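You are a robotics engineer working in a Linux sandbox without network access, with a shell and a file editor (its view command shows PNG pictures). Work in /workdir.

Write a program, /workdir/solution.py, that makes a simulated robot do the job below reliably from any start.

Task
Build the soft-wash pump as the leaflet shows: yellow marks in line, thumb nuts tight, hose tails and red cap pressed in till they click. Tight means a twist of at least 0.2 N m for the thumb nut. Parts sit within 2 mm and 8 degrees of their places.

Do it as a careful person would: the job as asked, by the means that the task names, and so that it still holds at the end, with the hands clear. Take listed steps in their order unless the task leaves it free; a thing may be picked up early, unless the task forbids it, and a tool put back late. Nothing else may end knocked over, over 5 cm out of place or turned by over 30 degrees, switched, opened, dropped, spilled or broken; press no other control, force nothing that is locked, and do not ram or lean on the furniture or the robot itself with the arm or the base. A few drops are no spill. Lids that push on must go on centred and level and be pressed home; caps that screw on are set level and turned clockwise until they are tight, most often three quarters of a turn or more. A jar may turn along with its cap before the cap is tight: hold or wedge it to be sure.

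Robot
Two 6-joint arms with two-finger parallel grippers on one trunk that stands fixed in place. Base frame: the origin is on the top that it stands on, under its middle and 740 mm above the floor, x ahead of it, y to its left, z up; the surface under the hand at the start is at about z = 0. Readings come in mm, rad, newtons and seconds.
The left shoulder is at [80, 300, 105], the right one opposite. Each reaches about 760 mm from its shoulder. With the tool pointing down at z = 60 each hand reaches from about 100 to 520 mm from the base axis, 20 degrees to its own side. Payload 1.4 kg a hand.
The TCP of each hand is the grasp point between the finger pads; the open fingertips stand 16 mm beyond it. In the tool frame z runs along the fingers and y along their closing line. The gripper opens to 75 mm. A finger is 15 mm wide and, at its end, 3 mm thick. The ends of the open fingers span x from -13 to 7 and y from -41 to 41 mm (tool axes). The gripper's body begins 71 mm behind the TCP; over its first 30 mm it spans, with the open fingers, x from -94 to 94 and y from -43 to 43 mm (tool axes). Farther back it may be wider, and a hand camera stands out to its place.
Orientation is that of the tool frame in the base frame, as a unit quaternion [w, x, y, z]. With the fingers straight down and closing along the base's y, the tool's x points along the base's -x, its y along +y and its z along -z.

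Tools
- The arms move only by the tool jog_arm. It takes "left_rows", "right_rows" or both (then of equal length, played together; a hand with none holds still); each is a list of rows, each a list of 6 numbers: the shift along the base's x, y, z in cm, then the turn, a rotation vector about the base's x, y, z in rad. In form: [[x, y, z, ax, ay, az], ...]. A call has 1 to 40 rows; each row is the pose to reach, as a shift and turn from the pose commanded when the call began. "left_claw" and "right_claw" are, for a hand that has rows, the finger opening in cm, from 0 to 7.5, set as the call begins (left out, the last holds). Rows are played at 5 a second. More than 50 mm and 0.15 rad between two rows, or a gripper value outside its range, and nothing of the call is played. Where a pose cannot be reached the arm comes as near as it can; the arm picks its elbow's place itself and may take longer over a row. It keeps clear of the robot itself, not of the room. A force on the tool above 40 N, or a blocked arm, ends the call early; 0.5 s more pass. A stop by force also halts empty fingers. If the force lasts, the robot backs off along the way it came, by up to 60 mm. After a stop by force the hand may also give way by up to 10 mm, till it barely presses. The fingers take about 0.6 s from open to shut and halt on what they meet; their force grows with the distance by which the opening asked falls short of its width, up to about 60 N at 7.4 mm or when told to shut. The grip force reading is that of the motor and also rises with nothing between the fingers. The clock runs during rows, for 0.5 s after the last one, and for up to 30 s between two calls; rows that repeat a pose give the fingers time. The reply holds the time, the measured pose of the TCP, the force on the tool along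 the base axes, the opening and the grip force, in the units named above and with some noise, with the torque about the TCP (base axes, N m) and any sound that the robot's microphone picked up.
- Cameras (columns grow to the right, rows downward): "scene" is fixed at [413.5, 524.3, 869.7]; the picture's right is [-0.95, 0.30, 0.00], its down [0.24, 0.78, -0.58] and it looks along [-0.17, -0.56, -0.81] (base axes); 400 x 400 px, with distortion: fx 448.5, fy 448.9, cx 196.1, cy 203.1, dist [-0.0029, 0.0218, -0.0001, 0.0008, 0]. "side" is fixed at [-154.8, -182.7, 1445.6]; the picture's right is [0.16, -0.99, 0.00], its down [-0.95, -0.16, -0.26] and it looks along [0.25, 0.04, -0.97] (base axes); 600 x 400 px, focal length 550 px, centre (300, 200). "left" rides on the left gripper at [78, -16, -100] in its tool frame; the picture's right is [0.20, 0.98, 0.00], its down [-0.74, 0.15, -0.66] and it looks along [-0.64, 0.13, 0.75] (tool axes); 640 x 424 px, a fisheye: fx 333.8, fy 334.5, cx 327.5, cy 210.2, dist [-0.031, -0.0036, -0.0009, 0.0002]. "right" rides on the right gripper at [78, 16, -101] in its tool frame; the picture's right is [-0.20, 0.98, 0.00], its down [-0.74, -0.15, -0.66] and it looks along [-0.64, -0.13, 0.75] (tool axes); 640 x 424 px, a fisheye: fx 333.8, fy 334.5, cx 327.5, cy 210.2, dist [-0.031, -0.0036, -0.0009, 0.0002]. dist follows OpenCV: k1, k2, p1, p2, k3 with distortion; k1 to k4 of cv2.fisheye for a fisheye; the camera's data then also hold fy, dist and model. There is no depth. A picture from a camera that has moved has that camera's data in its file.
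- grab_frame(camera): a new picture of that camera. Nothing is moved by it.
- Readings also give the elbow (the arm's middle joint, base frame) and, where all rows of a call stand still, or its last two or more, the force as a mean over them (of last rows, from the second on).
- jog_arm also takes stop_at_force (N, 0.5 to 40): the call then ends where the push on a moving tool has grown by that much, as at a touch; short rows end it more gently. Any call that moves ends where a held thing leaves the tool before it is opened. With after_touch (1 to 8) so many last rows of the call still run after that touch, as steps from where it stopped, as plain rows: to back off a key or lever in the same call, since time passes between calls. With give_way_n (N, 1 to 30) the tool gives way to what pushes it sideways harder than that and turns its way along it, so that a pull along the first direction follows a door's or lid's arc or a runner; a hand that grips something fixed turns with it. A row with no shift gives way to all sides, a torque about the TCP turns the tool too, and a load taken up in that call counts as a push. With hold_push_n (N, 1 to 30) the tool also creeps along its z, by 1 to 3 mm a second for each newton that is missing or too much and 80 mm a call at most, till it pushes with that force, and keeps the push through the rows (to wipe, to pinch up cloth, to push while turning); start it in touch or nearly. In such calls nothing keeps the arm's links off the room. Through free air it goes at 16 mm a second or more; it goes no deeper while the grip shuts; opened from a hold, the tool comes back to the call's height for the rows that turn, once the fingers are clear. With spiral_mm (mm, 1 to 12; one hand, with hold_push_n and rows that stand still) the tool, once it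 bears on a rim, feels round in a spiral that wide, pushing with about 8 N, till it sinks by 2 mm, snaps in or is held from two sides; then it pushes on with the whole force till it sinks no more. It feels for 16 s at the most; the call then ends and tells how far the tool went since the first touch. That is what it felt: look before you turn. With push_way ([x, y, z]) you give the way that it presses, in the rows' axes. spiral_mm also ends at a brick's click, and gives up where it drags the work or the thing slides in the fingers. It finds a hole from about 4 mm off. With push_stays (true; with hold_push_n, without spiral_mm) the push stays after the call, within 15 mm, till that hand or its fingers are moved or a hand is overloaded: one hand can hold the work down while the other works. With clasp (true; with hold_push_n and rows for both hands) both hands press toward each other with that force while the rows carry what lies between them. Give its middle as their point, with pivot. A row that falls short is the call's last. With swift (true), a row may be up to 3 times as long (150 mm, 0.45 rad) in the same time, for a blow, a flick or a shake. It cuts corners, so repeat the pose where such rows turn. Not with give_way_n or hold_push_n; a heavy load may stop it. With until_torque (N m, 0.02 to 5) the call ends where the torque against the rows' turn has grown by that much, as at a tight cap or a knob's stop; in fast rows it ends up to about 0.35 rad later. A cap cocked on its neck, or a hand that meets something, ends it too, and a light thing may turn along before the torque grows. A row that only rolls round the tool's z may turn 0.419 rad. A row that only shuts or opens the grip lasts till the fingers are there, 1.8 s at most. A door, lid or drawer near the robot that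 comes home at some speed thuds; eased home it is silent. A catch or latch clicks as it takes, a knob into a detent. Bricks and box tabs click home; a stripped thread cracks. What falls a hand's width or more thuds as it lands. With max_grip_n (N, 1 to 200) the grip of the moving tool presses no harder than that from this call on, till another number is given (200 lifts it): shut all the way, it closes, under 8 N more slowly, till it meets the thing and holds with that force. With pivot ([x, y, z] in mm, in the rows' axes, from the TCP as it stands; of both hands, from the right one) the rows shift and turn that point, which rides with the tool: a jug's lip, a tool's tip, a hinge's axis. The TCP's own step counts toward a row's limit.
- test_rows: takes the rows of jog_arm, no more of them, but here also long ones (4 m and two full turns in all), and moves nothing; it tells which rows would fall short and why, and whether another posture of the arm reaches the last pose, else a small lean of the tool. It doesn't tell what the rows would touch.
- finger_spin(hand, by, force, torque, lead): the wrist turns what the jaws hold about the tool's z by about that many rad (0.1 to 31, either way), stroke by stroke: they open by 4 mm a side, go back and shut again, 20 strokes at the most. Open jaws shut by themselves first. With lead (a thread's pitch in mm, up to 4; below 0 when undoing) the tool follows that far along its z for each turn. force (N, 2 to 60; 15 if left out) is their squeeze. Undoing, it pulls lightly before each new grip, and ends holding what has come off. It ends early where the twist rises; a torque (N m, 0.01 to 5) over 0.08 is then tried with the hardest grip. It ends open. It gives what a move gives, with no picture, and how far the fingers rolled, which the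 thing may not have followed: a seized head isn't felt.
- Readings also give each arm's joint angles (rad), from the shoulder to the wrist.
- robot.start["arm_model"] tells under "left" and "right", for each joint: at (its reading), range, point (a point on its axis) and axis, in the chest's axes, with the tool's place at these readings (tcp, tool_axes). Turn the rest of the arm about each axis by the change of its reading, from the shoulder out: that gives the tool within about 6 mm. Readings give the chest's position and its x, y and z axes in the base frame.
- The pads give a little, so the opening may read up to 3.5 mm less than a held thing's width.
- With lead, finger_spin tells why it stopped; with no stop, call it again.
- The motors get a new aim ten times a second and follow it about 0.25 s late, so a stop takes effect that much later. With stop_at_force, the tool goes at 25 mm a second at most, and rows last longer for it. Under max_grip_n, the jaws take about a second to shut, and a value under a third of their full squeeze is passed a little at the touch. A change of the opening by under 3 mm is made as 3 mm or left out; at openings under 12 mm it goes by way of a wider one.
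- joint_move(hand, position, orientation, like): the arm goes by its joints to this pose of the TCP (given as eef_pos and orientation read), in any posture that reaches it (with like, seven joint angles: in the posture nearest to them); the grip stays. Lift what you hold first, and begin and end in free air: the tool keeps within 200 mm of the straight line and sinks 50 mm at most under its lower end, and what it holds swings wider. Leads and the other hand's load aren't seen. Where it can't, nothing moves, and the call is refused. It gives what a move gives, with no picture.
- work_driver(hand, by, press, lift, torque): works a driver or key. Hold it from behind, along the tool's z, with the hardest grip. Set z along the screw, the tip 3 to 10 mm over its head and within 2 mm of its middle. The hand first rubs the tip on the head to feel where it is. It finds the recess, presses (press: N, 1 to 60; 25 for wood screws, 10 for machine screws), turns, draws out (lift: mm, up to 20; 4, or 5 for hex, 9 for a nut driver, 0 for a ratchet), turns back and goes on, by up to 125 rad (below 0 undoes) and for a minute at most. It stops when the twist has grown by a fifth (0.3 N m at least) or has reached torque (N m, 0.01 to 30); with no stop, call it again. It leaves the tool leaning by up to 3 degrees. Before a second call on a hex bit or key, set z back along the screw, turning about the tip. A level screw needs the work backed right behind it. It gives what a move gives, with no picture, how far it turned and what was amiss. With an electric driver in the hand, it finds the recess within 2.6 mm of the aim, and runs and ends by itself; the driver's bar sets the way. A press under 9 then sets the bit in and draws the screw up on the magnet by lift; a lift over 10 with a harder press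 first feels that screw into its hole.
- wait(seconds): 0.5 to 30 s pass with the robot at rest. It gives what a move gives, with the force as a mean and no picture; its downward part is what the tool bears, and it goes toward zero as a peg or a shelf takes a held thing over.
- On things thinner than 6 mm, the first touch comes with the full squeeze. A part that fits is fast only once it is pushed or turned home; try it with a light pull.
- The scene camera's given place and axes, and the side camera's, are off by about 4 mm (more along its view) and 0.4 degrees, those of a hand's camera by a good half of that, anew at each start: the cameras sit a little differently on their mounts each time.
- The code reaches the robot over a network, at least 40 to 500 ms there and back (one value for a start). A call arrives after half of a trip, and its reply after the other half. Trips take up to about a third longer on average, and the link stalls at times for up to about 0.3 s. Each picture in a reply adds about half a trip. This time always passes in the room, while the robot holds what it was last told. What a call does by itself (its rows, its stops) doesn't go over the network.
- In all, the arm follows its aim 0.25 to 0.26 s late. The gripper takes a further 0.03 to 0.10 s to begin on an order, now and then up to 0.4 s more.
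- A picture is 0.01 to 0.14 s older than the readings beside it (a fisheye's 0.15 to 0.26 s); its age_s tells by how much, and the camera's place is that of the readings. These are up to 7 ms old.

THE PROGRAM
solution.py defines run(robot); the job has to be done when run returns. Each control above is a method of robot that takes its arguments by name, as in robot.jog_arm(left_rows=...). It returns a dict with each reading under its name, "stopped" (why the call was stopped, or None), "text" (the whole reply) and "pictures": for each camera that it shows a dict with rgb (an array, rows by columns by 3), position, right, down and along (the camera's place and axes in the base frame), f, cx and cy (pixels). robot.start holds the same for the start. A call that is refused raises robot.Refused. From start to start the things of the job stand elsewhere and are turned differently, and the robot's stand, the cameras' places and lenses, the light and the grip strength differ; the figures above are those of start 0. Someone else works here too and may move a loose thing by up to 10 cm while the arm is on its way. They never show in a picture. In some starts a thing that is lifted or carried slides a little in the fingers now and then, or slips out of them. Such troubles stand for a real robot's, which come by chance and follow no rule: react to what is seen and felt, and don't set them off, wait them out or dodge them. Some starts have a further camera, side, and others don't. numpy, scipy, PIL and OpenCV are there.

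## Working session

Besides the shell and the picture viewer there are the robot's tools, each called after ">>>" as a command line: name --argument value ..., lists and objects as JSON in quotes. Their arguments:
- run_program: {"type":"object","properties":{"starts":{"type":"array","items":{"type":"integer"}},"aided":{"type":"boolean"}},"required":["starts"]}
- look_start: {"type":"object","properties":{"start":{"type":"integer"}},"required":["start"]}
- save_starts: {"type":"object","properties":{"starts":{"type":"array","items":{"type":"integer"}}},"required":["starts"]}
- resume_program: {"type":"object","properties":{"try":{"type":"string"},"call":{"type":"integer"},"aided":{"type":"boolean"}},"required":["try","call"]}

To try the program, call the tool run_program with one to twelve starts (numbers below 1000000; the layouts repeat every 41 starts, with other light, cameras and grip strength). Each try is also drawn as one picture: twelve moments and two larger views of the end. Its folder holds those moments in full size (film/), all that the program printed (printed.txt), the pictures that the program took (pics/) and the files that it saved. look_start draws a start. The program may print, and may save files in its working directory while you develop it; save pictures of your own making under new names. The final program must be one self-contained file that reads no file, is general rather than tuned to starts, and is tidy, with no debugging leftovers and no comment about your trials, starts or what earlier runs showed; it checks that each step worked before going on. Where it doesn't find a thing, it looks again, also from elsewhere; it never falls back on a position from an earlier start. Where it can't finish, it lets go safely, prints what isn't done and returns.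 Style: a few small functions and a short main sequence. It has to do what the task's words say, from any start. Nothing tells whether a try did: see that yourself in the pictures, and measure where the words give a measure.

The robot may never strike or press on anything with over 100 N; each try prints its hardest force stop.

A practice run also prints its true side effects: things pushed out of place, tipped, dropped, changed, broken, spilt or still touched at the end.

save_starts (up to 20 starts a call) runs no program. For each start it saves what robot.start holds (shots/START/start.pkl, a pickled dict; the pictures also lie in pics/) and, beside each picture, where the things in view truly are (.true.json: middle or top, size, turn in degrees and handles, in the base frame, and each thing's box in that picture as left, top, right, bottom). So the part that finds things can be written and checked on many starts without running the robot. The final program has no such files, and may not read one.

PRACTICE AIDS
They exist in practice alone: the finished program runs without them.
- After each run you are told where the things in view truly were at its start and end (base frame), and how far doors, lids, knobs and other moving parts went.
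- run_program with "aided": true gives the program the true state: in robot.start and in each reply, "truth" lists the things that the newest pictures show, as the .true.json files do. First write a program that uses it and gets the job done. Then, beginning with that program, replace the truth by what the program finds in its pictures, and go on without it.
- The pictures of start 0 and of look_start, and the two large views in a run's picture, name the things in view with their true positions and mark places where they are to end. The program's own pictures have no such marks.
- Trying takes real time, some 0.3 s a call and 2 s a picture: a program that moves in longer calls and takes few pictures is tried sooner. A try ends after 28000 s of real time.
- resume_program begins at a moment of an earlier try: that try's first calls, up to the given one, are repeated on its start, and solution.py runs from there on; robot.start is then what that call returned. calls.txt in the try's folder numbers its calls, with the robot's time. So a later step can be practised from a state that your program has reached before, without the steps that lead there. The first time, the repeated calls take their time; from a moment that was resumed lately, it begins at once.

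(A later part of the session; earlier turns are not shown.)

```bash
cd /workdir && cat src/h_calibration.py src/i_colour.py src/j_identify.py src/k_seats.py src/k_survey.py
```

```text
# ---------------------------------------------------------------- finding the motor, and the arms' errors

class Sighting:
    """A thing's pose in a camera's axes, with weights for its errors."""

    def __init__(self, shot, fit):
        self.arm, self.angles = shot.arm, shot.angles
        self.seen = inv(shot.frame) @ fit.frame
        doubt = np.linalg.inv(fit.information + np.diag([1e-4] * 3 + [1.0] * 3)) + np.diag([0.36] * 3 + [2e-5] * 3)
        self.weights = np.linalg.cholesky(np.linalg.inv(doubt)).T


def calibrate(scene):
    """Fits both arms' errors, and where the landmarks stand on the level bench, to all sightings."""
    marks, size = scene.landmarks, len(Arm.SPREAD)
    frames = np.array([mark.frame for mark in marks])
    groups = []
    for arm in scene.arms:
        mine = [(k, s) for k, mark in enumerate(marks) for s in mark.sightings if s.arm is arm]
        groups.append([np.array(column) for column in zip(*[(k, s.angles, s.seen, s.weights) for k, s in mine])])

    def placed(values):
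        moves, out = values[2 * size:].reshape(-1, 3), frames.copy()
        out[:, :2, 3] += moves[:, :2]
        out[:, :3, :3] = spins(2, moves[:, 2]) @ frames[:, :3, :3]
        return out

    def misses(values):
        where, out = placed(values), [(values - usual) / spread]
        for arm, errors, group in zip(scene.arms, values[:2 * size].reshape(2, -1), groups):
            if group:
                index, angles, seen, weights = group
                found = arm.tool(angles, errors) @ arm.lens(errors) @ seen
                turn = rotvec(found[:, :3, :3] @ where[index, :3, :3].transpose(0, 2, 1))
                miss = (weights @ np.c_[found[:, :3, 3] - where[index, :3, 3], turn][..., None])[..., 0]
                out.append((miss / (1 + (miss ** 2).sum(1, keepdims=True) / 16) ** 0.25).ravel())
        return np.concatenate(out)

    spread = np.r_[Arm.SPREAD, Arm.SPREAD, np.tile([100, 100, 0.5], len(marks))]
    usual = np.r_[Arm.USUAL, Arm.USUAL, np.zeros(3 * len(marks))]
    start = np.r_[scene.arms[0].errors, scene.arms[1].errors, np.zeros(3 * len(marks))]
    best = least_squares(misses, start, x_scale=spread, max_nfev=8, ftol=1e-4).x
    for arm, errors in zip(scene.arms, best[:2 * size].reshape(2, -1)):
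        arm.errors = errors
    for mark, frame in zip(marks, placed(best)):
        mark.frame = frame


def spot_pump(scene, shot, frame, reach):
    """The pump's pose in one picture, if it is near the frame."""
    found, _ = search_edges(shot, scene.built, frame, reach, slack=5)
    fit = fit_edges([shot], scene.built, found, [10, 10, 10, 0.1, 0.1, 0.1], (8, 8, 6, 4, 3, 2, 2))
    return fit if fit.share > 0.62 and fit.count > 250 else None


def find_motor(scene):
    """Looks along the middle of the bench, with both arms kept on their inner sides."""
    for arm in scene.arms:
        arm.grip(0, rows=1)
        arm.sweep(TUCKED)
    for shoulder, arm in itertools.product((-0.1, 0.1, -0.3), scene.arms):
        for swing in (0.1, -0.25, -0.6):
            arm.sweep(np.array([swing * arm.side, shoulder, 1.4 - shoulder, 1.4, 0.6 * arm.side, -1.8 * arm.side]))
            shot = arm.shot()
            guesses = [standing((360, y, FLANGE)) for y in range(-300, 301, 60)]
            fits = [spot_pump(scene, shot, guess, 45) for guess in guesses if shot.shows(shot.project(guess[:3, 3]))[0]]
            fit = max(filter(None, fits), key=lambda fit: fit.share, default=None)
            if fit and fit.share > 0.72:
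                scene.motor = Thing("motor", standing((*fit.frame[:2, 3], FLANGE), heading(fit.frame[:3, 0])))
                scene.motor.sightings.append(Sighting(shot, fit))
                scene.landmarks.append(scene.motor)
                return calibrate(scene)
        arm.sweep(TUCKED)
    raise Trouble("the motor was not found")


def learn_errors(scene, arm, wanted=9):
    """Looks at the motor from postures that differ as much as they can."""
    take_turn(scene, arm)
    used = []
    for _ in range(2 * wanted):
        near = 330 if len(used) < 2 else 230
        postures = view_postures(scene, arm, scene.motor.middle, (near, near + 100), (0.5, 1.3))
        if len(used) == wanted or not len(postures):
            break
        apart = np.linalg.norm((postures[:, None] - np.array(used or [arm.aim])) * (1, 1, 1, 1, 1, 0.5), axis=2).min(1)
        shot = look_from(scene, arm, postures[apart.argmax() if used else apart.argmin()])
        fit = spot_pump(scene, shot, scene.motor.frame, 45 if len(used) < 3 else 15)
        if fit:
            used.append(shot.angles)
            scene.motor.sightings.append(Sighting(shot, fit))
            calibrate(scene)
    if len(used) < 4:
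        raise Trouble(f"the {arm.name} camera did not see the motor well")


# ---------------------------------------------------------------- hues

# Logarithms of red to green and of blue to green, less those of the mat.
TINTS = [("mat", 0, 0), ("mat", -0.05, -0.05), ("grey", 0.22, 0.2), ("grey", 0.24, 0.08), ("green", -0.36, -0.28),
         ("blue", -0.12, 0.5), ("brass", 0.3, -0.26), ("brass", 0.15, -0.38), ("orange", 0.8, -0.42), ("red", 0.72, 0.1)]
HUES = {name: k for k, name in enumerate(["mat", "tray", "red", "orange", "brass", "green", "blue", "grey"])}
UNKNOWN = -1


def read_hues(scene, shot):
    """Gives each pixel its hue. Pixels on the furniture or on the robot get none, but for parts in front of them."""
    rows, columns = shot.masked.shape
    pixels = np.stack(np.meshgrid(np.arange(1.5, columns, 4), np.arange(1.5, rows, 4)), -1)
    eye, flat = shot.frame[:3, 3], pixels.reshape(-1, 2)
    ground, rays = shot.on_level(flat, 0), shot.rays(flat)

    def spread(mask):
        return cv2.resize(mask.reshape(pixels.shape[:2]).astype(np.float32), (columns, rows)) > 0.3

    blind = hidden(eye, ground, scene.uprights() + scene.pump(), -4) | (MAT.distance(apply(inv(scene.ground()), ground)) > 0)
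    for arm in scene.arms:
        centres, radii = arm.balls(shot.angles if arm is shot.arm else shot.others, 75)
        keep = slice(-4, None) if arm is shot.arm else radii > 7
        away = centres[keep] - eye
        blind |= (rays @ away.T > np.sqrt(np.maximum((away ** 2).sum(1) - (radii[keep] + 5) ** 2, 0))).any(1)
    blind = spread(blind) | shot.masked
    blind[np.hypot(*(np.moveaxis(np.mgrid[:rows, :columns][::-1], 0, -1) - shot.centre).T).T > 0.97 * shot.focal[0]] = True
    stand = spread(hidden(eye, ground, [(STAND, scene.ground())], -4))
    trays = spread(hidden(eye, ground, scene.trays(), -4))
    logs = np.log(shot.rgb + 4)
    mat = ~(blind | stand | trays)
    if mat.sum() > 8000:
        shot.arm.mat_colour = np.median(logs[mat][::7], 0)
    logs -= shot.arm.mat_colour
    red, blue = logs[..., 0] - logs[..., 1], logs[..., 2] - logs[..., 1]
    nearest = np.argmin([(red - a) ** 2 + (blue - b) ** 2 for _, a, b in TINTS], 0)
    hues = np.array([HUES[name] for name, _, _ in TINTS])[nearest]
    shot.tints = hues.copy()
    light = logs.mean(2)
    around = cv2.morphologyEx(cv2.morphologyEx(light, cv2.MORPH_CLOSE, np.ones((13, 13))), cv2.MORPH_OPEN, np.ones((39, 39)))
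    dull = light < np.maximum(around, np.median(light[trays & ~blind]) if (trays & ~blind).any() else -FAR) + 0.25
    hues[(trays & dull & (hues == HUES["grey"])) | (stand & np.isin(hues, (HUES["grey"], HUES["blue"])))] = HUES["tray"]
    hues[blind] = UNKNOWN
    shot.hues = hues


class TopView:
    """The share of each hue over a square of the bench, as the shots show it."""

    CELL = 3.0

    def __init__(self, shots, middle, reach, height=12.0, tints=False):
        steps = np.arange(-reach, reach + 1, self.CELL)
        self.places = np.stack(np.meshgrid(steps + middle[0], steps + middle[1], [height], indexing="ij"), -1)[:, :, 0]
        self.votes = np.zeros((len(HUES),) + self.places.shape[:2], np.float32)
        flat = self.places.reshape(-1, 3)
        for shot in shots:
            pixels = shot.project(flat).reshape(self.places.shape[:2] + (2,)).astype(np.float32)
            labels = (shot.tints if tints else shot.hues).astype(np.float32)
            labels[shot.masked] = UNKNOWN
            hues = cv2.remap(labels, pixels, None, cv2.INTER_NEAREST, borderValue=UNKNOWN)
            away = shot.frame[:3, 3] - self.places
            weight = np.clip((unit(away)[..., 2] - 0.42) * 4, 0, 1) * (np.linalg.norm(away, axis=2) < 640)
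            self.votes += (hues == np.arange(len(HUES))[:, None, None]) * weight
        self.seen = self.votes.sum(0) - 0.6 * self.votes[HUES["tray"]]

    def share(self, hue, outer, inner=-1.0):
        """The share of the hue on a ring about each cell."""
        steps = np.arange(-int(outer / self.CELL), int(outer / self.CELL) + 1) * self.CELL
        radius = np.hypot(*np.meshgrid(steps, steps))
        band = ((radius <= outer) & (radius > inner)).astype(np.float32)
        part, whole = (cv2.filter2D(cells, -1, band / band.sum()) for cells in (self.votes[HUES[hue]], self.seen))
        return part / np.maximum(whole, 0.5)

    def near(self, place, radius):
        return np.linalg.norm(self.places[..., :2] - place[:2], axis=2) < radius

    def peak(self, scores):
        best = np.unravel_index(scores.argmax(), scores.shape)
        return self.places[best], scores[best]


def find_leaflet(scene, shots):
    """Fits the leaflet's lower edge and corners to where the mat ends."""
    view = TopView(shots, apply(scene.ground(), (200, 0, 0)), 360, height=0.0, tints=True)
    mat = cv2.blur(np.minimum(view.votes[HUES["mat"]] / np.maximum(0.4 * view.seen, 0.3), 1), (3, 3))
    along, back = np.linspace(-200, 200, 21), np.linspace(6, 40, 5)
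    inner = np.array([(7, y, 0) for y in along] + [(x, y, 0) for x in back for y in (-203, 203)])
    outer = np.array([(-7, y, 0) for y in along] + [(x, y, 0) for x in back for y in (-217, 217)])

    def score(frames):
        cells = [(np.einsum("nij,kj->nki", frames[:, :2, :3], points) + frames[:, None, :2, 3] - view.places[0, 0, :2])
                 / view.CELL for points in (outer, inner)]
        return np.subtract(*(cv2.remap(mat, c[..., ::-1].astype(np.float32), None, cv2.INTER_LINEAR).mean(1) for c in cells))

    shifts = np.array([standing((x, y, 0)) for x in range(100, 230, 3) for y in range(-99, 100, 3)])
    frames = [shifts @ standing((0, 0, 0), yaw) for yaw in np.arange(-0.12, 0.121, 0.01)]
    scores = np.array([score(scene.ground() @ some) for some in frames])
    best = np.unravel_index(scores.argmax(), scores.shape)
    scene.leaflet = frames[best[0]][best[1]] if scores[best] > 0.4 else None
    return scores[best]


# ---------------------------------------------------------------- telling the parts and their poses

RESTING = [6, 6, 2.5, 0.02, 0.02, 0.3]
ALONE = np.eye(4)


def silhouette(shot, shape, frame):
    """The corner and the mask of the patch of a picture that the body covers."""
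    circle = np.array([polar(1, a) for a in np.linspace(0, 2 * np.pi, 16, endpoint=False)])
    rims = np.array([[(x, y, z) + r * circle for z in (low, high)] for x, y, low, high, r in shape.solids])
    pixels = shot.project(apply(frame, rims.reshape(-1, 3))).reshape(len(rims), -1, 2)
    corner = np.floor(pixels.min((0, 1))).astype(int) - 3
    mask = np.zeros(np.ceil(pixels.max((0, 1)) - corner + 4).astype(int)[::-1], np.uint8)
    for points in pixels:
        cv2.fillConvexPoly(mask, cv2.convexHull(((points - corner) * 8).round().astype(np.int32)), 1, shift=3)
    return corner, mask


def patch(image, corner, size, outside=0):
    return cv2.warpAffine(image, np.c_[np.eye(2), -corner], tuple(int(n) for n in size), flags=cv2.INTER_NEAREST,
                          borderValue=outside)


def evidence(shot, hue):
    """For each pixel, how much it speaks for a part of this hue."""
    worth = np.full(len(HUES) + 1, 0.2, np.float32)
    worth[[HUES[hue], HUES["mat"], HUES["tray"], UNKNOWN]] = 1, -1, -0.4, 0
    return worth[shot.hues]


def explain(shots, thing):
    """Takes the pixels that a known thing covers out of the shots' hues."""
    for shot in shots:
        corner, mask = silhouette(shot, thing.shape, thing.frame)
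        shot.hues[patch(cv2.dilate(mask, np.ones((7, 7))), -corner, shot.hues.shape[::-1]) > 0] = UNKNOWN


def slide_over(shots, proofs, shape, frame, reach):
    """The frame shifted over the bench to where the body covers most of its hue, and that area."""
    steps = np.arange(-reach, reach + 0.1, 1.5)
    shifts = np.stack(np.meshgrid(steps, steps, [0.0]), -1)[:, :, 0]
    middle, total = apply(frame, UP * shape.height / 2), 0
    for shot, proof in zip(shots, proofs):
        corner, mask = silhouette(shot, shape, frame)
        moves = (shot.project(middle + shifts.reshape(-1, 3)) - shot.project(middle)).reshape(shifts.shape[:2] + (2,))
        pad = int(np.abs(moves).max()) + 2
        areas = cv2.matchTemplate(patch(proof, corner - pad, np.array(mask.shape[::-1]) + 2 * pad), mask.astype(np.float32),
                                  cv2.TM_CCORR)
        pixel = np.linalg.norm(middle - shot.frame[:3, 3]) / shot.focal[0]
        total = total + cv2.remap(cv2.dilate(areas, np.ones((3, 3))) + areas, (moves + pad).astype(np.float32), None,
                                  cv2.INTER_LINEAR) * pixel ** 2 / 2
    return shifted(frame, shifts[np.unravel_index(total.argmax(), total.shape)]), total.max() / len(shots)


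def fill(shot, kind, frame):
    """The share of the body's known pixels that have its hue."""
    corner, mask = silhouette(shot, SHAPES[kind], frame)
    inside = patch(shot.hues.astype(np.float32), corner, mask.shape[::-1], UNKNOWN)[mask > 0]
    return (inside == HUES[KINDS[kind].hue]).sum() / max((inside != UNKNOWN).sum(), 0.3 * len(inside))


def fit_resting(shots, kind, frame, others=()):
    """Fits the body in each shot alone, as their poses differ a little; gives the fits and their mean frame."""
    bodies = [(SHAPES[kind], ALONE)]
    fits = []
    for shot in shots:
        start = search_edges(shot, bodies, frame, 5, others, 1)[0]
        fits.append(fit_edges([shot], bodies, start, RESTING, (4, 3, 2, 2), others, frame))
    weights = np.array([(fit.share ** 2 * fit.count + 1e-6) / np.linalg.norm(frame[:3, 3] - shot.frame[:3, 3]) ** 2
                        for shot, fit in zip(shots, fits)])
    step = np.average([between(frame, fit.frame) for fit in fits], 0, weights)
    return fits, twisted(frame, step * (1, 1, 0, 0, 0, 1))


def best_shots(shots, place, count=3):
    """The nearest shots that have the place in plain view."""
    def plain(shot):
        pixels = shot.project(place + np.r_[np.eye(3), -np.eye(3)] * 6)
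        return shot.shows(pixels).all() and (shot.hues[tuple(pixels.round().astype(int).T[::-1])] != UNKNOWN).sum() > 3

    good = filter(plain, shots)
    return sorted(good, key=lambda shot: np.linalg.norm(shot.frame[:3, 3] - place))[:count]


def rest_poses(scene, kind, place):
    """For each way in which the part can rest at the place, its poses. In the rack it may stand in a hole."""
    shape = SHAPES[kind]
    for level in sorted({scene.level(place + polar(12, angle)) for angle in range(6)}):
        for tilt in KINDS[kind].rests:
            yaws = np.arange(16) * np.pi / 8 if 0 < tilt < FLIPPED else [0]
            yield [shape.resting(tilt, yaw, np.r_[place[:2], level]) for yaw in yaws]
        if level == RACK_TOP and len(shape.solids) > 1:
            yield [shape.resting(0, 0, np.r_[place[:2], level - min(shape.solids[0, 3], 11)])]


def judged(shots, kind, frame, others):
    """The part fitted near the frame, with how well it explains the edges and hues of the shots."""
    fits, frame = fit_resting(shots, kind, frame, others)
    thing = Thing(kind, frame)
    thing.edges = np.mean([fit.share for fit in fits])
    thing.fill = np.mean([fill(shot, kind, fit.frame) for shot, fit in zip(shots, fits)])
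    thing.merit = thing.edges - max(0, abs(thing.fill - KINDS[kind].share) - 0.15)
    return thing


def small_guesses(scene, shots, hue, place, others):
    """The small parts of this hue, in their resting poses, that could be at the place; the likeliest first."""
    proofs, found = [evidence(shot, hue) for shot in shots], []
    for kind in (kind for kind in KINDS if KINDS[kind].hue == hue and kind not in PLATES):
        for rank, frames in enumerate(rest_poses(scene, kind, place)):
            slid = sorted((slide_over(shots, proofs, SHAPES[kind], frame, 15) for frame in frames), key=lambda pair: -pair[1])
            for frame, area in slid[:4]:
                found.append(judged(shots, kind, frame, others))
                found[-1].area = area
                found[-1].merit += 0.08 * (rank == 0)
    most = max(100, *(thing.area for thing in found))
    return sorted(found, key=lambda thing: -thing.merit - 0.8 * thing.area / most)


def turn_plate(scene, shots, kind, place, others):
    """The plate at the place, turned so that its holes and bosses lie on those of the shots."""
    shape = SHAPES[kind]
    frame = standing(np.r_[place[:2], 0])
    frame = slide_over(shots, [evidence(shot, KINDS[kind].hue) for shot in shots], shape, frame, 15)[0]
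    yaws = np.arange(0, 2 * np.pi if kind == "cover" else THIRD, np.pi / 45)
    scores = np.zeros(len(yaws))
    for shot, fit in zip(shots, fit_resting(shots, kind, frame, others)[0]):
        for k, yaw in enumerate(yaws):
            _, pixels, normals = shot.outline([(shape, standing(fit.frame[:3, 3], yaw))], others)
            if len(pixels):
                offsets, strengths = shot.nearest_edges(pixels, normals, 2)
                scores[k] += np.mean(strengths / (strengths + 4) * np.exp(-offsets ** 2 / 2))
    thing = judged(shots, kind, frame @ standing((0, 0, 0), yaws[scores.argmax()]), others)
    thing.scores = scores
    return thing


def plate_place(shots, kind, middle, reach):
    """Where the top view looks most like this plate, and how much."""
    view, hue = TopView(shots, middle, reach, SHAPES[kind].solids[0, 3]), KINDS[kind].hue
    inside = view.share("mat", 15) if kind == "housing" else view.share(hue, 34)
    return view.peak(view.share(hue, 50, 37) * inside.clip(None, 0.7) / 0.7)


def hue_peaks(shots, middle, reach):
    """The places in the top view where a small part's hue gathers, with that hue."""
    view = TopView(shots, middle, reach)
    for hue in ("red", "brass", "green", "blue", "grey"):
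        scores = view.share(hue, 16 if hue == "red" else 7)
        for _ in range(16):
            place, score = view.peak(scores)
            if score < (0.22 if hue == "red" else 0.35):
                break
            scores[view.near(place, 14)] = 0
            if TopView(shots, place, 6).votes[HUES[hue]].mean() > 0.15 or hue == "red":
                yield hue, place


def take_stock(scene, shots, middle=(300, 0), reach=690):
    """Adds the parts that the shots show within reach of the middle and that are not known yet."""
    def accept(thing):
        if thing.edges > 0.42 and thing.fill > 0.6 * KINDS[thing.kind].share and not scene.crowds(thing):
            scene.loose.append(thing)
            explain(shots, thing)

    for shot in shots:
        read_hues(scene, shot.placed())
    for thing in scene.loose:
        explain(shots, thing)
    for kind in PLATES:
        if not any(shape is SHAPES[kind] for shape, _ in scene.bodies()):
            place, score = plate_place(shots, kind, middle, reach)
            if score > 0.6 and best_shots(shots, place):
                accept(turn_plate(scene, best_shots(shots, place), kind, place, scene.bodies()))
    for hue, place in hue_peaks(shots, middle, reach):
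        if best_shots(shots, place):
            guesses = small_guesses(scene, best_shots(shots, place), hue, place, scene.bodies())
            guesses[0].guesses = guesses
            accept(guesses[0])


# ---------------------------------------------------------------- the leaflet's steps

# A part's place in the motor's axes, how far above it the part meets the hole or pin that guides it,
# and from how far above it the part may slide home by itself.
Seat = namedtuple("Seat", "kind frame lead slide", defaults=(1.0,))
STEPS = [
    Seat("bearing", standing((0, 0, 0)), 12.5, 5),
    Seat("housing", standing((0, 0, 0)), STUD_TOP, 5),
    Seat("diaphragm", standing((0, 0, 20)), STUD_TOP - 20),
    *[Seat("piston", standing(polar(25, (k + 0.5) * THIRD, 17.2)), 6.8) for k in (0, 2, 1)],
    Seat("plate", standing((0, 0, 24)), STUD_TOP - 24),
    *[Seat("inlet", standing(polar(25, (k + 0.5) * THIRD, 38)), 6) for k in (0, 2, 1)],
    Seat("outlet", standing((0, 0, 48)), 6),
    Seat("cover", standing((0, 0, 44)), STUD_TOP - 44),
    *[Seat("nut", standing(polar(STUD_CIRCLE, k * THIRD, 68)), STUD_TOP - 68, 0) for k in range(3)],
    Seat("cap", standing((0, 0, 80)), 8, 2),
    *[Seat("tail", standing(polar(37, side * THIRD / 2, 64.5)), 10, 2) for side in (-1, 1)],
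]


def turns_of(kind):
    """The turns about its own axis that leave a part the same."""
    return AROUND[:1] if kind == "cover" else AROUND[::SIDES // 3] if kind in PLATES else AROUND


def release_frames(scene, seat):
    return scene.motor.frame @ shifted(seat.frame, UP * seat.slide) @ turns_of(seat.kind)


def rise_over(seat):
    """How far above where it is let go a part is clear of the pump."""
    return max(seat.lead, STUD_TOP - seat.frame[2, 3]) - seat.slide + 9


# ---------------------------------------------------------------- finding the parts

def survey(scene, arm, spots, times=2, most=7):
    """Pictures from high up that together show each of the spots so many times."""
    take_turn(scene, arm, 0)
    draw, count = scene.dice.uniform, 400
    flip = scene.dice.choice((-1, 1), count)
    postures = np.c_[draw(-1, 1.7, count) * arm.side, draw(-0.3, 0.5, count), draw(1.1, 1.8, count),
                     draw(1.2, 1.42, count), flip * draw(0.3, 0.9, count), -flip * draw(1.2, 1.9, count)]
    postures = postures[scene.clearance(arm, postures, 0) > 30]
    lens, covers = arm.shot(), []
    for lens.frame in arm.tool(postures) @ arm.lens():
        away = lens.frame[:3, 3] - spots
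        near = (np.linalg.norm(away, axis=1) < 540) & (unit(away)[:, 2] > 0.6)
        covers.append(near & lens.shows(lens.project(spots)) & scene.in_sight(lens.frame[:3, 3], spots, scene.pump()))
    covers, needed, chosen = np.array(covers), np.full(len(spots), float(times)), []
    while len(chosen) < most:
        gain = covers @ needed.clip(0) ** 2 * [all(np.abs(q - postures[k]).max() > 0.25 for k in chosen) for q in postures]
        if gain.max() < 1:
            break
        chosen.append(gain.argmax())
        needed -= covers[chosen[-1]]
    return [look_from(scene, arm, q) for q in sorted(postures[chosen], key=lambda q: (q[5] > 0, q[0] * q[5]))]


def spots_of(scene, arm):
    """Points on the mat that this arm is the nearer one to, and reaches."""
    spots = np.array([(x, y, 12.0) for x in range(0, 680, 45) for y in range(-760, 761, 45)])
    keep = (spots[:, 1] * arm.side > -30) & (np.linalg.norm(spots - arm.chain.base, axis=1) < 640)
    keep &= MAT.distance(apply(inv(scene.ground()), spots)) < -60
    return spots[keep & (scene.gaps(spots + 6 * UP, 0.0, []) > 0)]
```

```bash
cd /workdir && cat src/l_grasps.py src/m_handling.py src/n_seating.py src/o_nuts.py src/p_pressing.py
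```

```text
# ---------------------------------------------------------------- choosing grasps

# The band of a part that is gripped: its heights, its width, its distance from the axis, and the squeeze.
Hold = namedtuple("Hold", "low high width aside force", defaults=(0, 200))
HOLDS = {"housing": Hold(0, 20, 18, 43), "diaphragm": Hold(4, 16, 15.8), "plate": Hold(20, 30, 21.8),
         "cover": Hold(20, 36, 38), "bearing": Hold(0, 12, 32), "piston": Hold(6.8, 15.6, 17.8),
         "inlet": Hold(6, 16, 15.4), "outlet": Hold(6, 16, 15.4), "nut": Hold(20, 32, 25.6),
         "tail": Hold(10, 22, 16.5), "cap": Hold(0, 24, 31.6)}
SIDES = 36
AROUND = np.array([standing((0, 0, 0), yaw) for yaw in np.arange(SIDES) * 2 * np.pi / SIDES])
PICK_SLACK, RELEASE_SLACK, HOVER, NEVER = 14.0, 6.0, 40.0, 1e3


@functools.lru_cache(None)
def grasps_of(kind):
    """Tool poses in the part's axes, by style and by side, and how poor the hold of each style is."""
    hold, styles, costs = HOLDS[kind], [], []
    band = np.array([(x, 0, z) for x in (-2, 0, 2) for z in np.linspace(hold.low, hold.high, 21)])
    slips = np.array([(0, 0, 0), (2.5, 0, 0), (-2.5, 0, 0), (0, 0, 3.5)])
    pitches = np.arange(-0.8, 0.85, 0.1) if kind in PLATES else np.arange(-2.75, 2.8, 0.125)
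    for pitch, share, depth, aside in itertools.product(pitches, (0.35, 0.5, 0.7), (13, 11, 8, 4), {hold.aside, -hold.aside}):
        turn = rot((0, -pitch, 0)) @ TOOL_DOWN
        tool = pose(turn, (0, aside, hold.low + share * (hold.high - hold.low)) - turn @ (2.5 if depth > 9 else 0.5, 0, depth))
        x, _, z = np.moveaxis(apply(inv(tool), band) + slips[:, None], -1, 0)
        inside = (x < FINGER_EDGE) & (z < 16) & (z > -12) & (x > np.maximum(z - 19, -10))
        overlaps = (hold.high - hold.low) * inside.mean(1)
        if overlaps[0] > 4.5:
            styles.append(tool)
            costs.append(10 * np.exp(-overlaps / 4).mean() + 1.5 * abs(pitch) + 4 * max(0, pitch - 1.1))
    return AROUND @ np.array(styles)[:, None], np.array(costs)


def strain(scene, arm, tools, gaps, rise, bodies):
    """How near the arm comes to its limits and to things when it sinks to these poses, with the two finger gaps."""
    flat = tools.reshape(-1, 4, 4)
    cost = np.full(len(flat), NEVER)
    corners = np.r_[FINGER_BALLS[[0, 2, -1]] + (0, gaps[0] / 2, 0, 0), [(88, 18, -108, 21)]]
    corners = np.r_[corners, corners * (1, -1, 1, 1)]
    good = np.flatnonzero((flat[:, 2, :3] @ corners[:, :3].T + flat[:, 2, 3:] - corners[:, 3]).min(1) > 0)
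    paths = arm.solve(np.array([pose(None, UP * height) @ flat[good] for height in (0, 3, rise / 2, rise)]))
    room = np.minimum(arm.chain.room(paths), 1.35 - np.abs(paths[..., 4])).min(0)
    clear = np.where(room > 0.04, 99.0, -1)
    for path, gap in zip(paths, gaps * 2):
        if (clear > 0.5).any():
            clear[clear > 0.5] = np.minimum(clear[clear > 0.5], scene.clearance(arm, path[clear > 0.5], gap, bodies, parked=True))
    cost[good] = np.where(clear > 0.5, 8 * np.exp(-clear.clip(0) / 1.5) + 6 * np.exp(-room.clip(0) / 0.08)
                          + 0.4 * paths[0, :, 4] ** 2 + 0.1 * paths[0, :, 5] ** 2, NEVER)
    return cost.reshape(tools.shape[:-2])


def free_spots(scene, thing):
    """Places on the mat with room for the thing: one between the arms, one before each, then any."""
    spots = np.array([(x, y, 0.0) for x in range(90, 480, 15) for y in range(-540, 541, 15)])
    room = scene.gaps(spots + 5 * UP, 0.0, scene.bodies(thing), 200, floor=False) - thing.shape.radius
    aims = [(220, 0, 0), (280, 250, 0), (280, -250, 0)]
    while True:
        aim = aims.pop(0) if aims else np.r_[scene.dice.uniform((120, -400), (450, 400)), 0]
        yield spots[np.argmax(4 * room.clip(None, 45) - 500 * (room < 15) - np.linalg.norm(spots - aim, axis=1))]


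class Stop:
    """A pose in which a part can be left, that in which it then rests, and the cost of each grasp for both."""

    def __init__(self, release, rest, leave, take):
        self.release, self.rest, self.leave, self.take = release, rest, leave, take


def grasp_costs(scene, kind, frame, slacks, rise, bodies):
    tools, gaps = frame @ grasps_of(kind)[0], [HOLDS[kind].width + slack for slack in slacks]
    return np.array([strain(scene, arm, tools, gaps, rise, bodies) for arm in scene.arms])


def stops_at(scene, thing, spot):
    """The poses in which the thing could be put down at the spot, to be gripped anew."""
    shape, bodies = thing.shape, scene.bodies(thing)

    def costs(frame):
        return grasp_costs(scene, thing.kind, frame, [PICK_SLACK] * 2, HOVER, bodies)

    rest = standing(spot)
    if thing.kind in PLATES:
        cost = costs(rest)
        return [Stop(*[rest @ AROUND[k]] * 2, *[np.roll(cost, -k, 2)] * 2) for k in range(SIDES)]
    stops = [Stop(rest, rest, *[costs(rest)] * 2)] if thing.kind != "tail" else []
    if lean(thing.frame) > 0.5:
        tilt = max(tilt for tilt in KINDS[thing.kind].rests if tilt < 2)
        for yaw in scene.dice.uniform(0, 2 * np.pi) + np.arange(6) * np.pi / 3:
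            rest = shape.resting(tilt, yaw, spot)
            take = costs(rest)
            release = shape.resting(tilt + 0.33, yaw, spot) if lean(thing.frame) > 2.5 else rest
            stops.append(Stop(release, rest, take if release is rest else costs(release), take))
    return stops


def plan_move(scene, thing, seats, rise):
    """The arm and grasp to take the thing with, and the stop to leave it at if it can't go straight to its seat."""
    kind, grasps, hold_costs = thing.kind, grasps_of(thing.kind)[0], grasps_of(thing.kind)[1][:, None]

    def link(take, leave):
        return take + hold_costs + (leave if kind in PLATES else leave.min(2, keepdims=True))

    start = grasp_costs(scene, kind, thing.frame, [PICK_SLACK] * 2, HOVER, scene.bodies())
    goal = np.min([grasp_costs(scene, kind, seat, (RELEASE_SLACK, 0), rise, scene.bodies(thing)) for seat in seats], 0)
    best, stop, stops = link(start, goal), None, []
    for tries, spot in zip(range(7), free_spots(scene, thing)):
        if best.min() < 9 + 4 * tries or start.min() >= NEVER:
            break
        stops += stops_at(scene, thing, spot)
        to_go = np.array([link(each.take, goal).min() for each in stops])
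        for near in [stops[k] for k in np.argsort(to_go)[:4]]:
            to_go = np.minimum(to_go, [link(each.take, near.leave).min() + 5 + to_go[stops.index(near)] for each in stops])
        for each, rest in zip(stops, to_go):
            costs = link(start, each.leave) + 5 + rest
            if costs.min() < best.min():
                best, stop = costs, each
    for _ in range(60):
        shunned = sum(8 * np.exp(((grasps[..., :3, :3] * grasp[:3, :3]).sum((2, 3)) - 3) / 0.15) for grasp in thing.failed_grasps)
        arm, style, side = np.unravel_index((best + shunned).argmin(), best.shape)
        if best[arm, style, side] >= NEVER:
            break
        if scene.arms[arm].may_reach(thing.frame @ grasps[style, side]):
            return scene.arms[arm], grasps[style, side], stop, best[arm, style, side]
        thing.failed_grasps.append(grasps[style, side])
        best[arm, style, side] = NEVER
    raise Trouble(f"no grasp was found for the {kind}")


# ---------------------------------------------------------------- picking up and putting down

def locate(scene, shots, thing, reach):
    """Fits a resting thing anew in pictures from close by, the last of which is new."""
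    views, others = [shot.close_up() for shot in shots], scene.bodies(thing)
    start = search_edges(views[-1], thing.body, thing.frame, reach, others)[0]
    fit = fit_edges(views, thing.body, start, RESTING, others=others, guess=thing.frame)
    note(shots[-1], 'locate', thing.kind, between(thing.frame, fit.frame) * DEG, fit, draw=[(thing.body, fit.frame, others)])
    if fit.share < 0.4:
        raise Trouble(f"the {thing.kind} is not where it was seen")
    thing.frame = fit.frame


def pick(scene, arm, thing, grasp):
    hold, shots = HOLDS[thing.kind], []
    take_turn(scene, arm, hold.width + PICK_SLACK)
    shots.append(look_from(scene, arm, arm.solve(shifted(thing.frame @ grasp, UP * HOVER))))
    locate(scene, shots, thing, 25)
    arm.glide(shifted(thing.frame @ grasp, UP * 12))
    arm.settle(0.015, 8)
    shots.append(look(scene, arm))
    locate(scene, shots, thing, 8)
    arm.reach(thing.frame @ grasp)
    shots.append(look(scene, arm))
    locate(scene, shots, thing, 4)
    held = inv(arm.tool()) @ thing.frame
    arm.grip(0, max_grip_n=hold.force)
    note(None, 'gap', arm.gap, hold.width, arm.reply[arm.name + '_gripper_force'])
    if not -4.5 < arm.gap - hold.width < 2.5:
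        arm.grip(hold.width + PICK_SLACK)
        arm.glide(shifted(arm.tool(), UP * HOVER))
        raise Trouble(f"the {thing.kind} was missed")
    held = aligned(held, unit(held[:3, 2] * (1, 0, 1)))
    held[1, 3] = inv(grasp)[1, 3]
    arm.held = Thing(thing.kind, held)
    scene.loose.remove(thing)
    arm.glide(shifted(arm.tool(arm.aim), UP * HOVER), 12, 0)
    refit_held(scene, look(scene, arm), 1.0)


def refit_held(scene, shot, sideways=0.2):
    """Measures where the part sits in the fingers, between which it can slide and tilt."""
    arm, held = shot.arm, shot.arm.held
    if arm.gap < HOLDS[held.kind].width - 5:
        arm.held = None
        raise Trouble(f"the {held.kind} slipped out of the fingers")
    view, tool = shot.close_up(), arm.tool(shot.angles)
    others, guess = scene.pump() if held.kind not in PLATES else [], tool @ held.frame
    axes, turn = np.kron(np.eye(2), tool[:3, :3]), 0.04 if held.kind in PLATES else 0.015
    prior = axes @ np.diag(np.array([0.5, sideways, 0.5, turn, turn, turn]) ** -2) @ axes.T
    stayed, slid = (fit_edges([view], held.body, start, prior, (4, 3, 2, 2), others, guess)
                    for start in (guess, search_edges(view, held.body, guess, 16, others)[0]))
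    fit = slid if slid.share > stayed.share + 0.1 else stayed
    note(shot, 'held', between(held.frame, inv(tool) @ fit.frame) * DEG, stayed, slid, draw=[(held.body, fit.frame, others)])
    held.frame = inv(tool) @ fit.frame


def let_go(scene, arm, rise):
    arm.grip(HOLDS[arm.held.kind].width + RELEASE_SLACK + 1)
    arm.held = None
    arm.glide(shifted(arm.tool(arm.aim), UP * rise), 10)


def best_tool(scene, arm, frames, rise):
    """The tool pose that brings the held part to one of the frames most easily."""
    tools = frames @ inv(arm.held.frame)
    costs = strain(scene, arm, tools, [HOLDS[arm.held.kind].width + RELEASE_SLACK, arm.gap], rise, scene.bodies())
    note(None, 'best tool', costs.min())
    if costs.min() >= NEVER:
        raise Trouble(f"the {arm.held.kind} sits badly in the fingers")
    return tools[costs.argmin()]


def put_down(scene, arm, stop):
    kind = arm.held.kind
    tool = best_tool(scene, arm, stop.release @ (AROUND[:1] if kind in PLATES else AROUND), HOVER)
    travel(scene, arm, arm.solve(shifted(tool, UP * HOVER)))
    arm.glide(shifted(tool, UP * 8))
    arm.settle(0.015, 8)
    arm.glide(shifted(tool, -UP), 3)
    let_go(scene, arm, HOVER)
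    scene.loose.append(Thing(kind, stop.rest))


# ---------------------------------------------------------------- seating a part

def sight_pump(scene, shot):
    """The pose of the pump in a picture from close by."""
    arm = shot.arm
    others = [(arm.held.shape, arm.tool() @ arm.held.frame)] if arm.held else []
    start = search_edges(shot, scene.built, scene.motor.frame, 12, others)[0]
    fit = fit_edges([shot], scene.built, start, [3, 3, 3, 0.012, 0.012, 0.012], (5, 4, 3, 2, 2), others, scene.motor.frame)
    note(shot, 'pump', between(scene.motor.frame, fit.frame) * DEG, fit, draw=[(scene.built, fit.frame, others)])
    return fit


def sight_seat(scene, shot, seat, touching=False):
    """The tool pose that seats the held part, by a picture of the pump, and how high the part is over its seat.

    The part's distance from the camera is known least, and a touch on the rim of its guide corrects that.
    """
    arm, fit = shot.arm, sight_pump(scene, shot)
    part = arm.tool() @ arm.held.frame
    if fit.share > 0.55 and not touching:
        scene.motor.sightings.append(Sighting(shot, fit))
    target = fit.frame @ seat.frame
    offset = inv(target) @ part
    note(shot, 'OFFSET', seat.kind, offset[:3, 3] - UP * seat.lead, rotvec(offset[:3, :3]) * 57.3, arm.force)
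    if touching and abs(offset[2, 3] - seat.lead) < 8:
        ray = unit(part[:3, 3] - shot.frame[:3, 3])
        doubt = (40 / HOLDS[seat.kind].width) ** 2 * ray * ray[2] + 0.1 * UP
        slide = doubt * (seat.lead - offset[2, 3]) / (doubt[2] + 0.1)
        note(None, 'touch', slide)
        arm.held.frame = inv(arm.tool()) @ shifted(part, slide)
    yaw = heading(aligned(offset, UP)[:3, 0])
    yaw = np.round(yaw / THIRD) * THIRD if seat.kind in PLATES else yaw
    return target @ standing((0, 0, 0), yaw) @ inv(arm.held.frame), offset[2, 3]


def peck(arm, rim, spots, depth):
    """Dabs the part onto the rim of its guide, each time a little elsewhere; tells whether it sank that deep."""
    for aside in spots:
        heights = (2, 3, 3, 3, 2.5, 2, 1, 0, -1.5, -3, -4.5, -6, -6, -6)
        path = arm.solve(np.array([shifted(rim, aside + UP * height) for height in heights]))
        arm.play([*(path + arm.tremor(np.r_[0, 0.018, 0.015, 0.012, [0.009] * 10])), path[-1]])
        miss = arm.tool()[:3, 3] - rim[:3, 3]
        note(None, 'peck', miss, aside, arm.force)
        if miss[2] < -depth:
            return True
    return False


def sink(arm, tool, beyond=5.0):
    """Lowers the tool by short steps to beyond the pose, for as long as it follows."""
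    for _ in range(12):
        height = arm.tool()[2, 3] - tool[2, 3]
        arm.glide(shifted(tool, UP * max(height - 12, -beyond)), 3)
        if height - 12 < -beyond or arm.tool()[2, 3] - tool[2, 3] > height - 2:
            return


def insert(scene, arm, seat):
    """Brings the held part over its seat and lowers it into or onto its guide."""
    rise = rise_over(seat)
    tool = best_tool(scene, arm, release_frames(scene, seat), rise)
    shot = look_from(scene, arm, arm.solve(shifted(tool, UP * rise)))
    refit_held(scene, shot)
    tool = sight_seat(scene, shot, seat)[0]
    arm.glide(shifted(tool, UP * (seat.lead + 5)))
    arm.settle()
    shot = look(scene, arm)
    tool = sight_seat(scene, shot, seat)[0]
    checkpoint(scene, 'hover%d' % len(scene.built))
    back = unit((shot.frame[:3, 3] - tool[:3, 3]) * (1, 1, 0))
    across = np.cross(UP, back)
    if seat.lead < 5:
        peck(arm, shifted(tool, UP * seat.lead), [3 * across], 0)
        tool = sight_seat(scene, look(scene, arm), seat, touching=True)[0]
    spots = iter([(0.7 + 0.6 * np.sqrt(k) * np.cos(2.4 * k)) * back + 0.35 * np.sqrt(k) * np.sin(2.4 * k) * across for k in range(40)])
    for tries in (1, 3, 5, 7, 9):
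        if peck(arm, shifted(tool, UP * seat.lead), itertools.islice(spots, tries), min(2.5, 0.55 * seat.lead)):
            sink(arm, tool)
            if sight_seat(scene, look(scene, arm), seat)[1] < min(seat.slide + 4, 0.45 * seat.lead):
                return
        tool = sight_seat(scene, look(scene, arm), seat, touching=True)[0]
    raise Trouble(f"the {seat.kind} did not go in")


def seat_part(scene, arm, seat):
    insert(scene, arm, seat)
    let_go(scene, arm, rise_over(seat) + 5)
    if seat.kind == "nut":
        checkpoint(scene, 'nut%d' % len(scene.built))
        return tighten(scene, seat)
    scene.built.append((SHAPES[seat.kind], seat.frame))
    note(look(scene, arm), 'done', seat.kind, draw=[(scene.built, scene.motor.frame, [])])
    calibrate(scene)


def mount(scene, seat):
    for _ in range(5):
        thing = next(thing for thing in scene.loose if thing.kind == seat.kind)
        seats = release_frames(scene, seat)[:3 if seat.kind in PLATES else 1]
        arm, grasp, stop, cost = plan_move(scene, thing, seats, rise_over(seat))
        note(None, 'PLAN', seat.kind, arm.name, thing.middle, np.arctan2(-grasp[2, 0], -grasp[2, 2]), stop and stop.rest[:3, 3], cost)
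        pick(scene, arm, thing, grasp)
        if stop is None:
            return seat_part(scene, arm, seat)
        put_down(scene, arm, stop)


# ---------------------------------------------------------------- screwing the nuts down

NUT_PITCH, NUT_TRAVEL = 1.0, 6.0


def clockwise_run(costs):
    """The sides, in clockwise order, of the longest run on which the hand is well free."""
    free = np.r_[False, np.tile(costs[::-1] < 3, 2), False]
    runs = np.flatnonzero(np.diff(free)).reshape(-1, 2)
    first, end = max(runs, key=np.diff, default=(0, 0))
    return (SIDES - 1 - np.arange(first, min(end, first + SIDES))) % SIDES


def plan_strokes(scene, nut):
    """The arm, and the grasps through which it turns the nut farthest in one stroke."""
    grasps, hold_costs = grasps_of("nut")
    costs = grasp_costs(scene, "nut", nut, [PICK_SLACK] * 2, 25, scene.bodies())
    options = [(arm, grasps[style], clockwise_run(cost), hold_costs[style])
               for arm, styles in zip(scene.arms, costs) for style, cost in enumerate(styles)]
    arm, sides, run, _ = max(options, key=lambda option: len(option[2]) - 1.5 * option[3])
    if len(run) < 4:
        raise Trouble("the hands have no room to turn the nut")
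    return arm, sides[run]


def stroke(arm, nut, grasps):
    """Grips the nut, turns it clockwise, opens and swings back; gives the twist at the end of the turn."""
    path = arm.solve(nut @ grasps)
    path = np.vstack([path[0]] + [arm.stretch(a, b) for a, b in zip(path[:-1:2], path[2::2])])
    turned_all = arm.play([path[0]] * 4 + [*path, path[-1], path[-1]], **{arm.name + "_claw": 0})
    twist, gap = arm.reply[arm.name + "_moment"][2], arm.gap
    note(None, 'stroke', len(path), twist, gap, arm.force)
    arm.play([arm.aim] * 4 + [*path[::-1], path[0]], **{arm.name + "_claw": (HOLDS["nut"].width + PICK_SLACK) / 10})
    if not turned_all or abs(gap - HOLDS["nut"].width) > 4:
        raise Trouble("the fingers did not turn the nut")
    return twist


def tighten(scene, seat):
    """Screws down the nut that stands on its stud, till it resists so much that the fingers slide on it."""
    arm, grasps = plan_strokes(scene, scene.motor.frame @ shifted(seat.frame, -UP * NUT_TRAVEL))
    grasps = grasps[:(len(grasps) - 1) // 2 * 2 + 1]
    note(None, 'strokes', arm.name, len(grasps), np.arctan2(-grasps[0][2, 0], -grasps[0][2, 2]), grasps[0][:3, 3])
    scene.built.append((SHAPES["nut"], seat.frame))
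    take_turn(scene, arm, HOLDS["nut"].width + PICK_SLACK)
    shot = look_from(scene, arm, arm.solve(shifted(scene.motor.frame @ seat.frame @ grasps[0], UP * 25)))
    nut = sight_pump(scene, shot).frame @ seat.frame
    arm.glide(nut @ grasps[0])
    arm.settle()
    twists, sinking = [], NUT_PITCH * (len(grasps) - 1) / SIDES
    while len(twists) < 5 or min(twists[-2:]) < np.median(twists) + 0.18:
        if len(twists) * sinking > 1.6 * NUT_TRAVEL:
            raise Trouble("the nut did not get tight")
        twists.append(stroke(arm, shifted(nut, -UP * min(NUT_TRAVEL, len(twists) * sinking)), grasps))
    arm.glide(shifted(arm.tool(arm.aim), UP * 30))
    scene.built[-1] = (SHAPES["nut"], shifted(seat.frame, -UP * NUT_TRAVEL))
    note(look(scene, arm), 'done', 'nut', draw=[(scene.built, scene.motor.frame, [])])


# ---------------------------------------------------------------- pressing the cap and the hose tails home

# The height of the face that the fingertips bear on, and the width of what they hold above it.
Ledge = namedtuple("Ledge", "height width")
LEDGES = {"cap": Ledge(24.0, 0.0), "tail": Ledge(22.0, 11.4)}
HARDEST_PUSH = 34.0


def plan_press(scene, kind, frame):
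    """The arm, and its tool's pose in the part's axes, that bear down on the part with the least strain."""
    ledge, point = LEDGES[kind], frame[:3, 3] + UP * LEDGES[kind].height
    turns = [rot((0, -pitch, 0)) @ TOOL_DOWN for pitch in np.arange(-0.8, 0.85, 0.1)]
    tips = [min((turn @ (x, 0, FINGER[0, 0]) for x in (FINGER[0, 1], FINGER_EDGE)), key=lambda tip: tip[2]) for turn in turns]
    poses = (AROUND @ np.array([pose(turn, UP * (ledge.height + 2) - tip) for turn, tip in zip(turns, tips)])[:, None])
    options = []
    for arm in scene.arms:
        costs = strain(scene, arm, frame @ poses, [ledge.width + 10] * 2, 25, scene.bodies())
        for at, cost in zip(poses[costs < NEVER], costs[costs < NEVER]):
            angles = arm.solve(frame @ at)
            bend = arm.bend(angles, apply(inv(frame @ at), point), -UP * HARDEST_PUSH)
            if arm.chain.room(angles + bend) > 0:
                options.append((cost + 20 * np.linalg.norm(bend), arm, at))
    if not options:
        raise Trouble(f"the hands have no room to press the {kind}")
    note(None, 'press plan', min(options, key=lambda option: option[0])[0], len(options))
    return min(options, key=lambda option: option[0])[1:]


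def bear_down(arm, tool, point):
    """Pushes straight down at a point of the tool, harder and harder till there is a click; then eases off."""
    clicks = arm.clicks
    for force in np.linspace(4, HARDEST_PUSH, 11):
        sunk = tool[2, 3] - arm.tool()[2, 3]
        angles = arm.solve(shifted(tool, -UP * sunk))
        aim = angles + arm.bend(angles, point, -UP * force)
        if sunk > 16 or not arm.play([*arm.stretch(arm.aim, aim), *(aim + arm.tremor([0.006] * 3)), aim, aim]):
            break
        note(None, 'press', force, between(tool, arm.tool()) * DEG, arm.force, arm.gap)
        if arm.clicks > clicks:
            break
    arm.play([*arm.stretch(arm.aim, arm.angles, 0.5), arm.angles])
    return arm.clicks > clicks


def press_home(scene, seat):
    """Presses the part that stands in its seat till it clicks."""
    ledge, start = LEDGES[seat.kind], shifted(seat.frame, UP * seat.slide)
    arm, at = plan_press(scene, seat.kind, scene.motor.frame @ start)
    note(None, 'PRESS', arm.name, np.arctan2(-at[2, 0], -at[2, 2]))
    take_turn(scene, arm, ledge.width + 10)
    shot = look_from(scene, arm, arm.solve(shifted(scene.motor.frame @ start @ at, UP * 25)))
    tool = sight_pump(scene, shot).frame @ start @ at
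    arm.glide(shifted(tool, 2 * UP), 4)
    arm.settle(0.012, 8)
    tool = sight_pump(scene, look(scene, arm)).frame @ start @ at
    arm.reach(tool)
    arm.grip(0)
    clicked = bear_down(arm, tool, apply(inv(at), UP * ledge.height))
    arm.grip(ledge.width + 10)
    arm.glide(shifted(tool, UP * 25))
    return clicked
```

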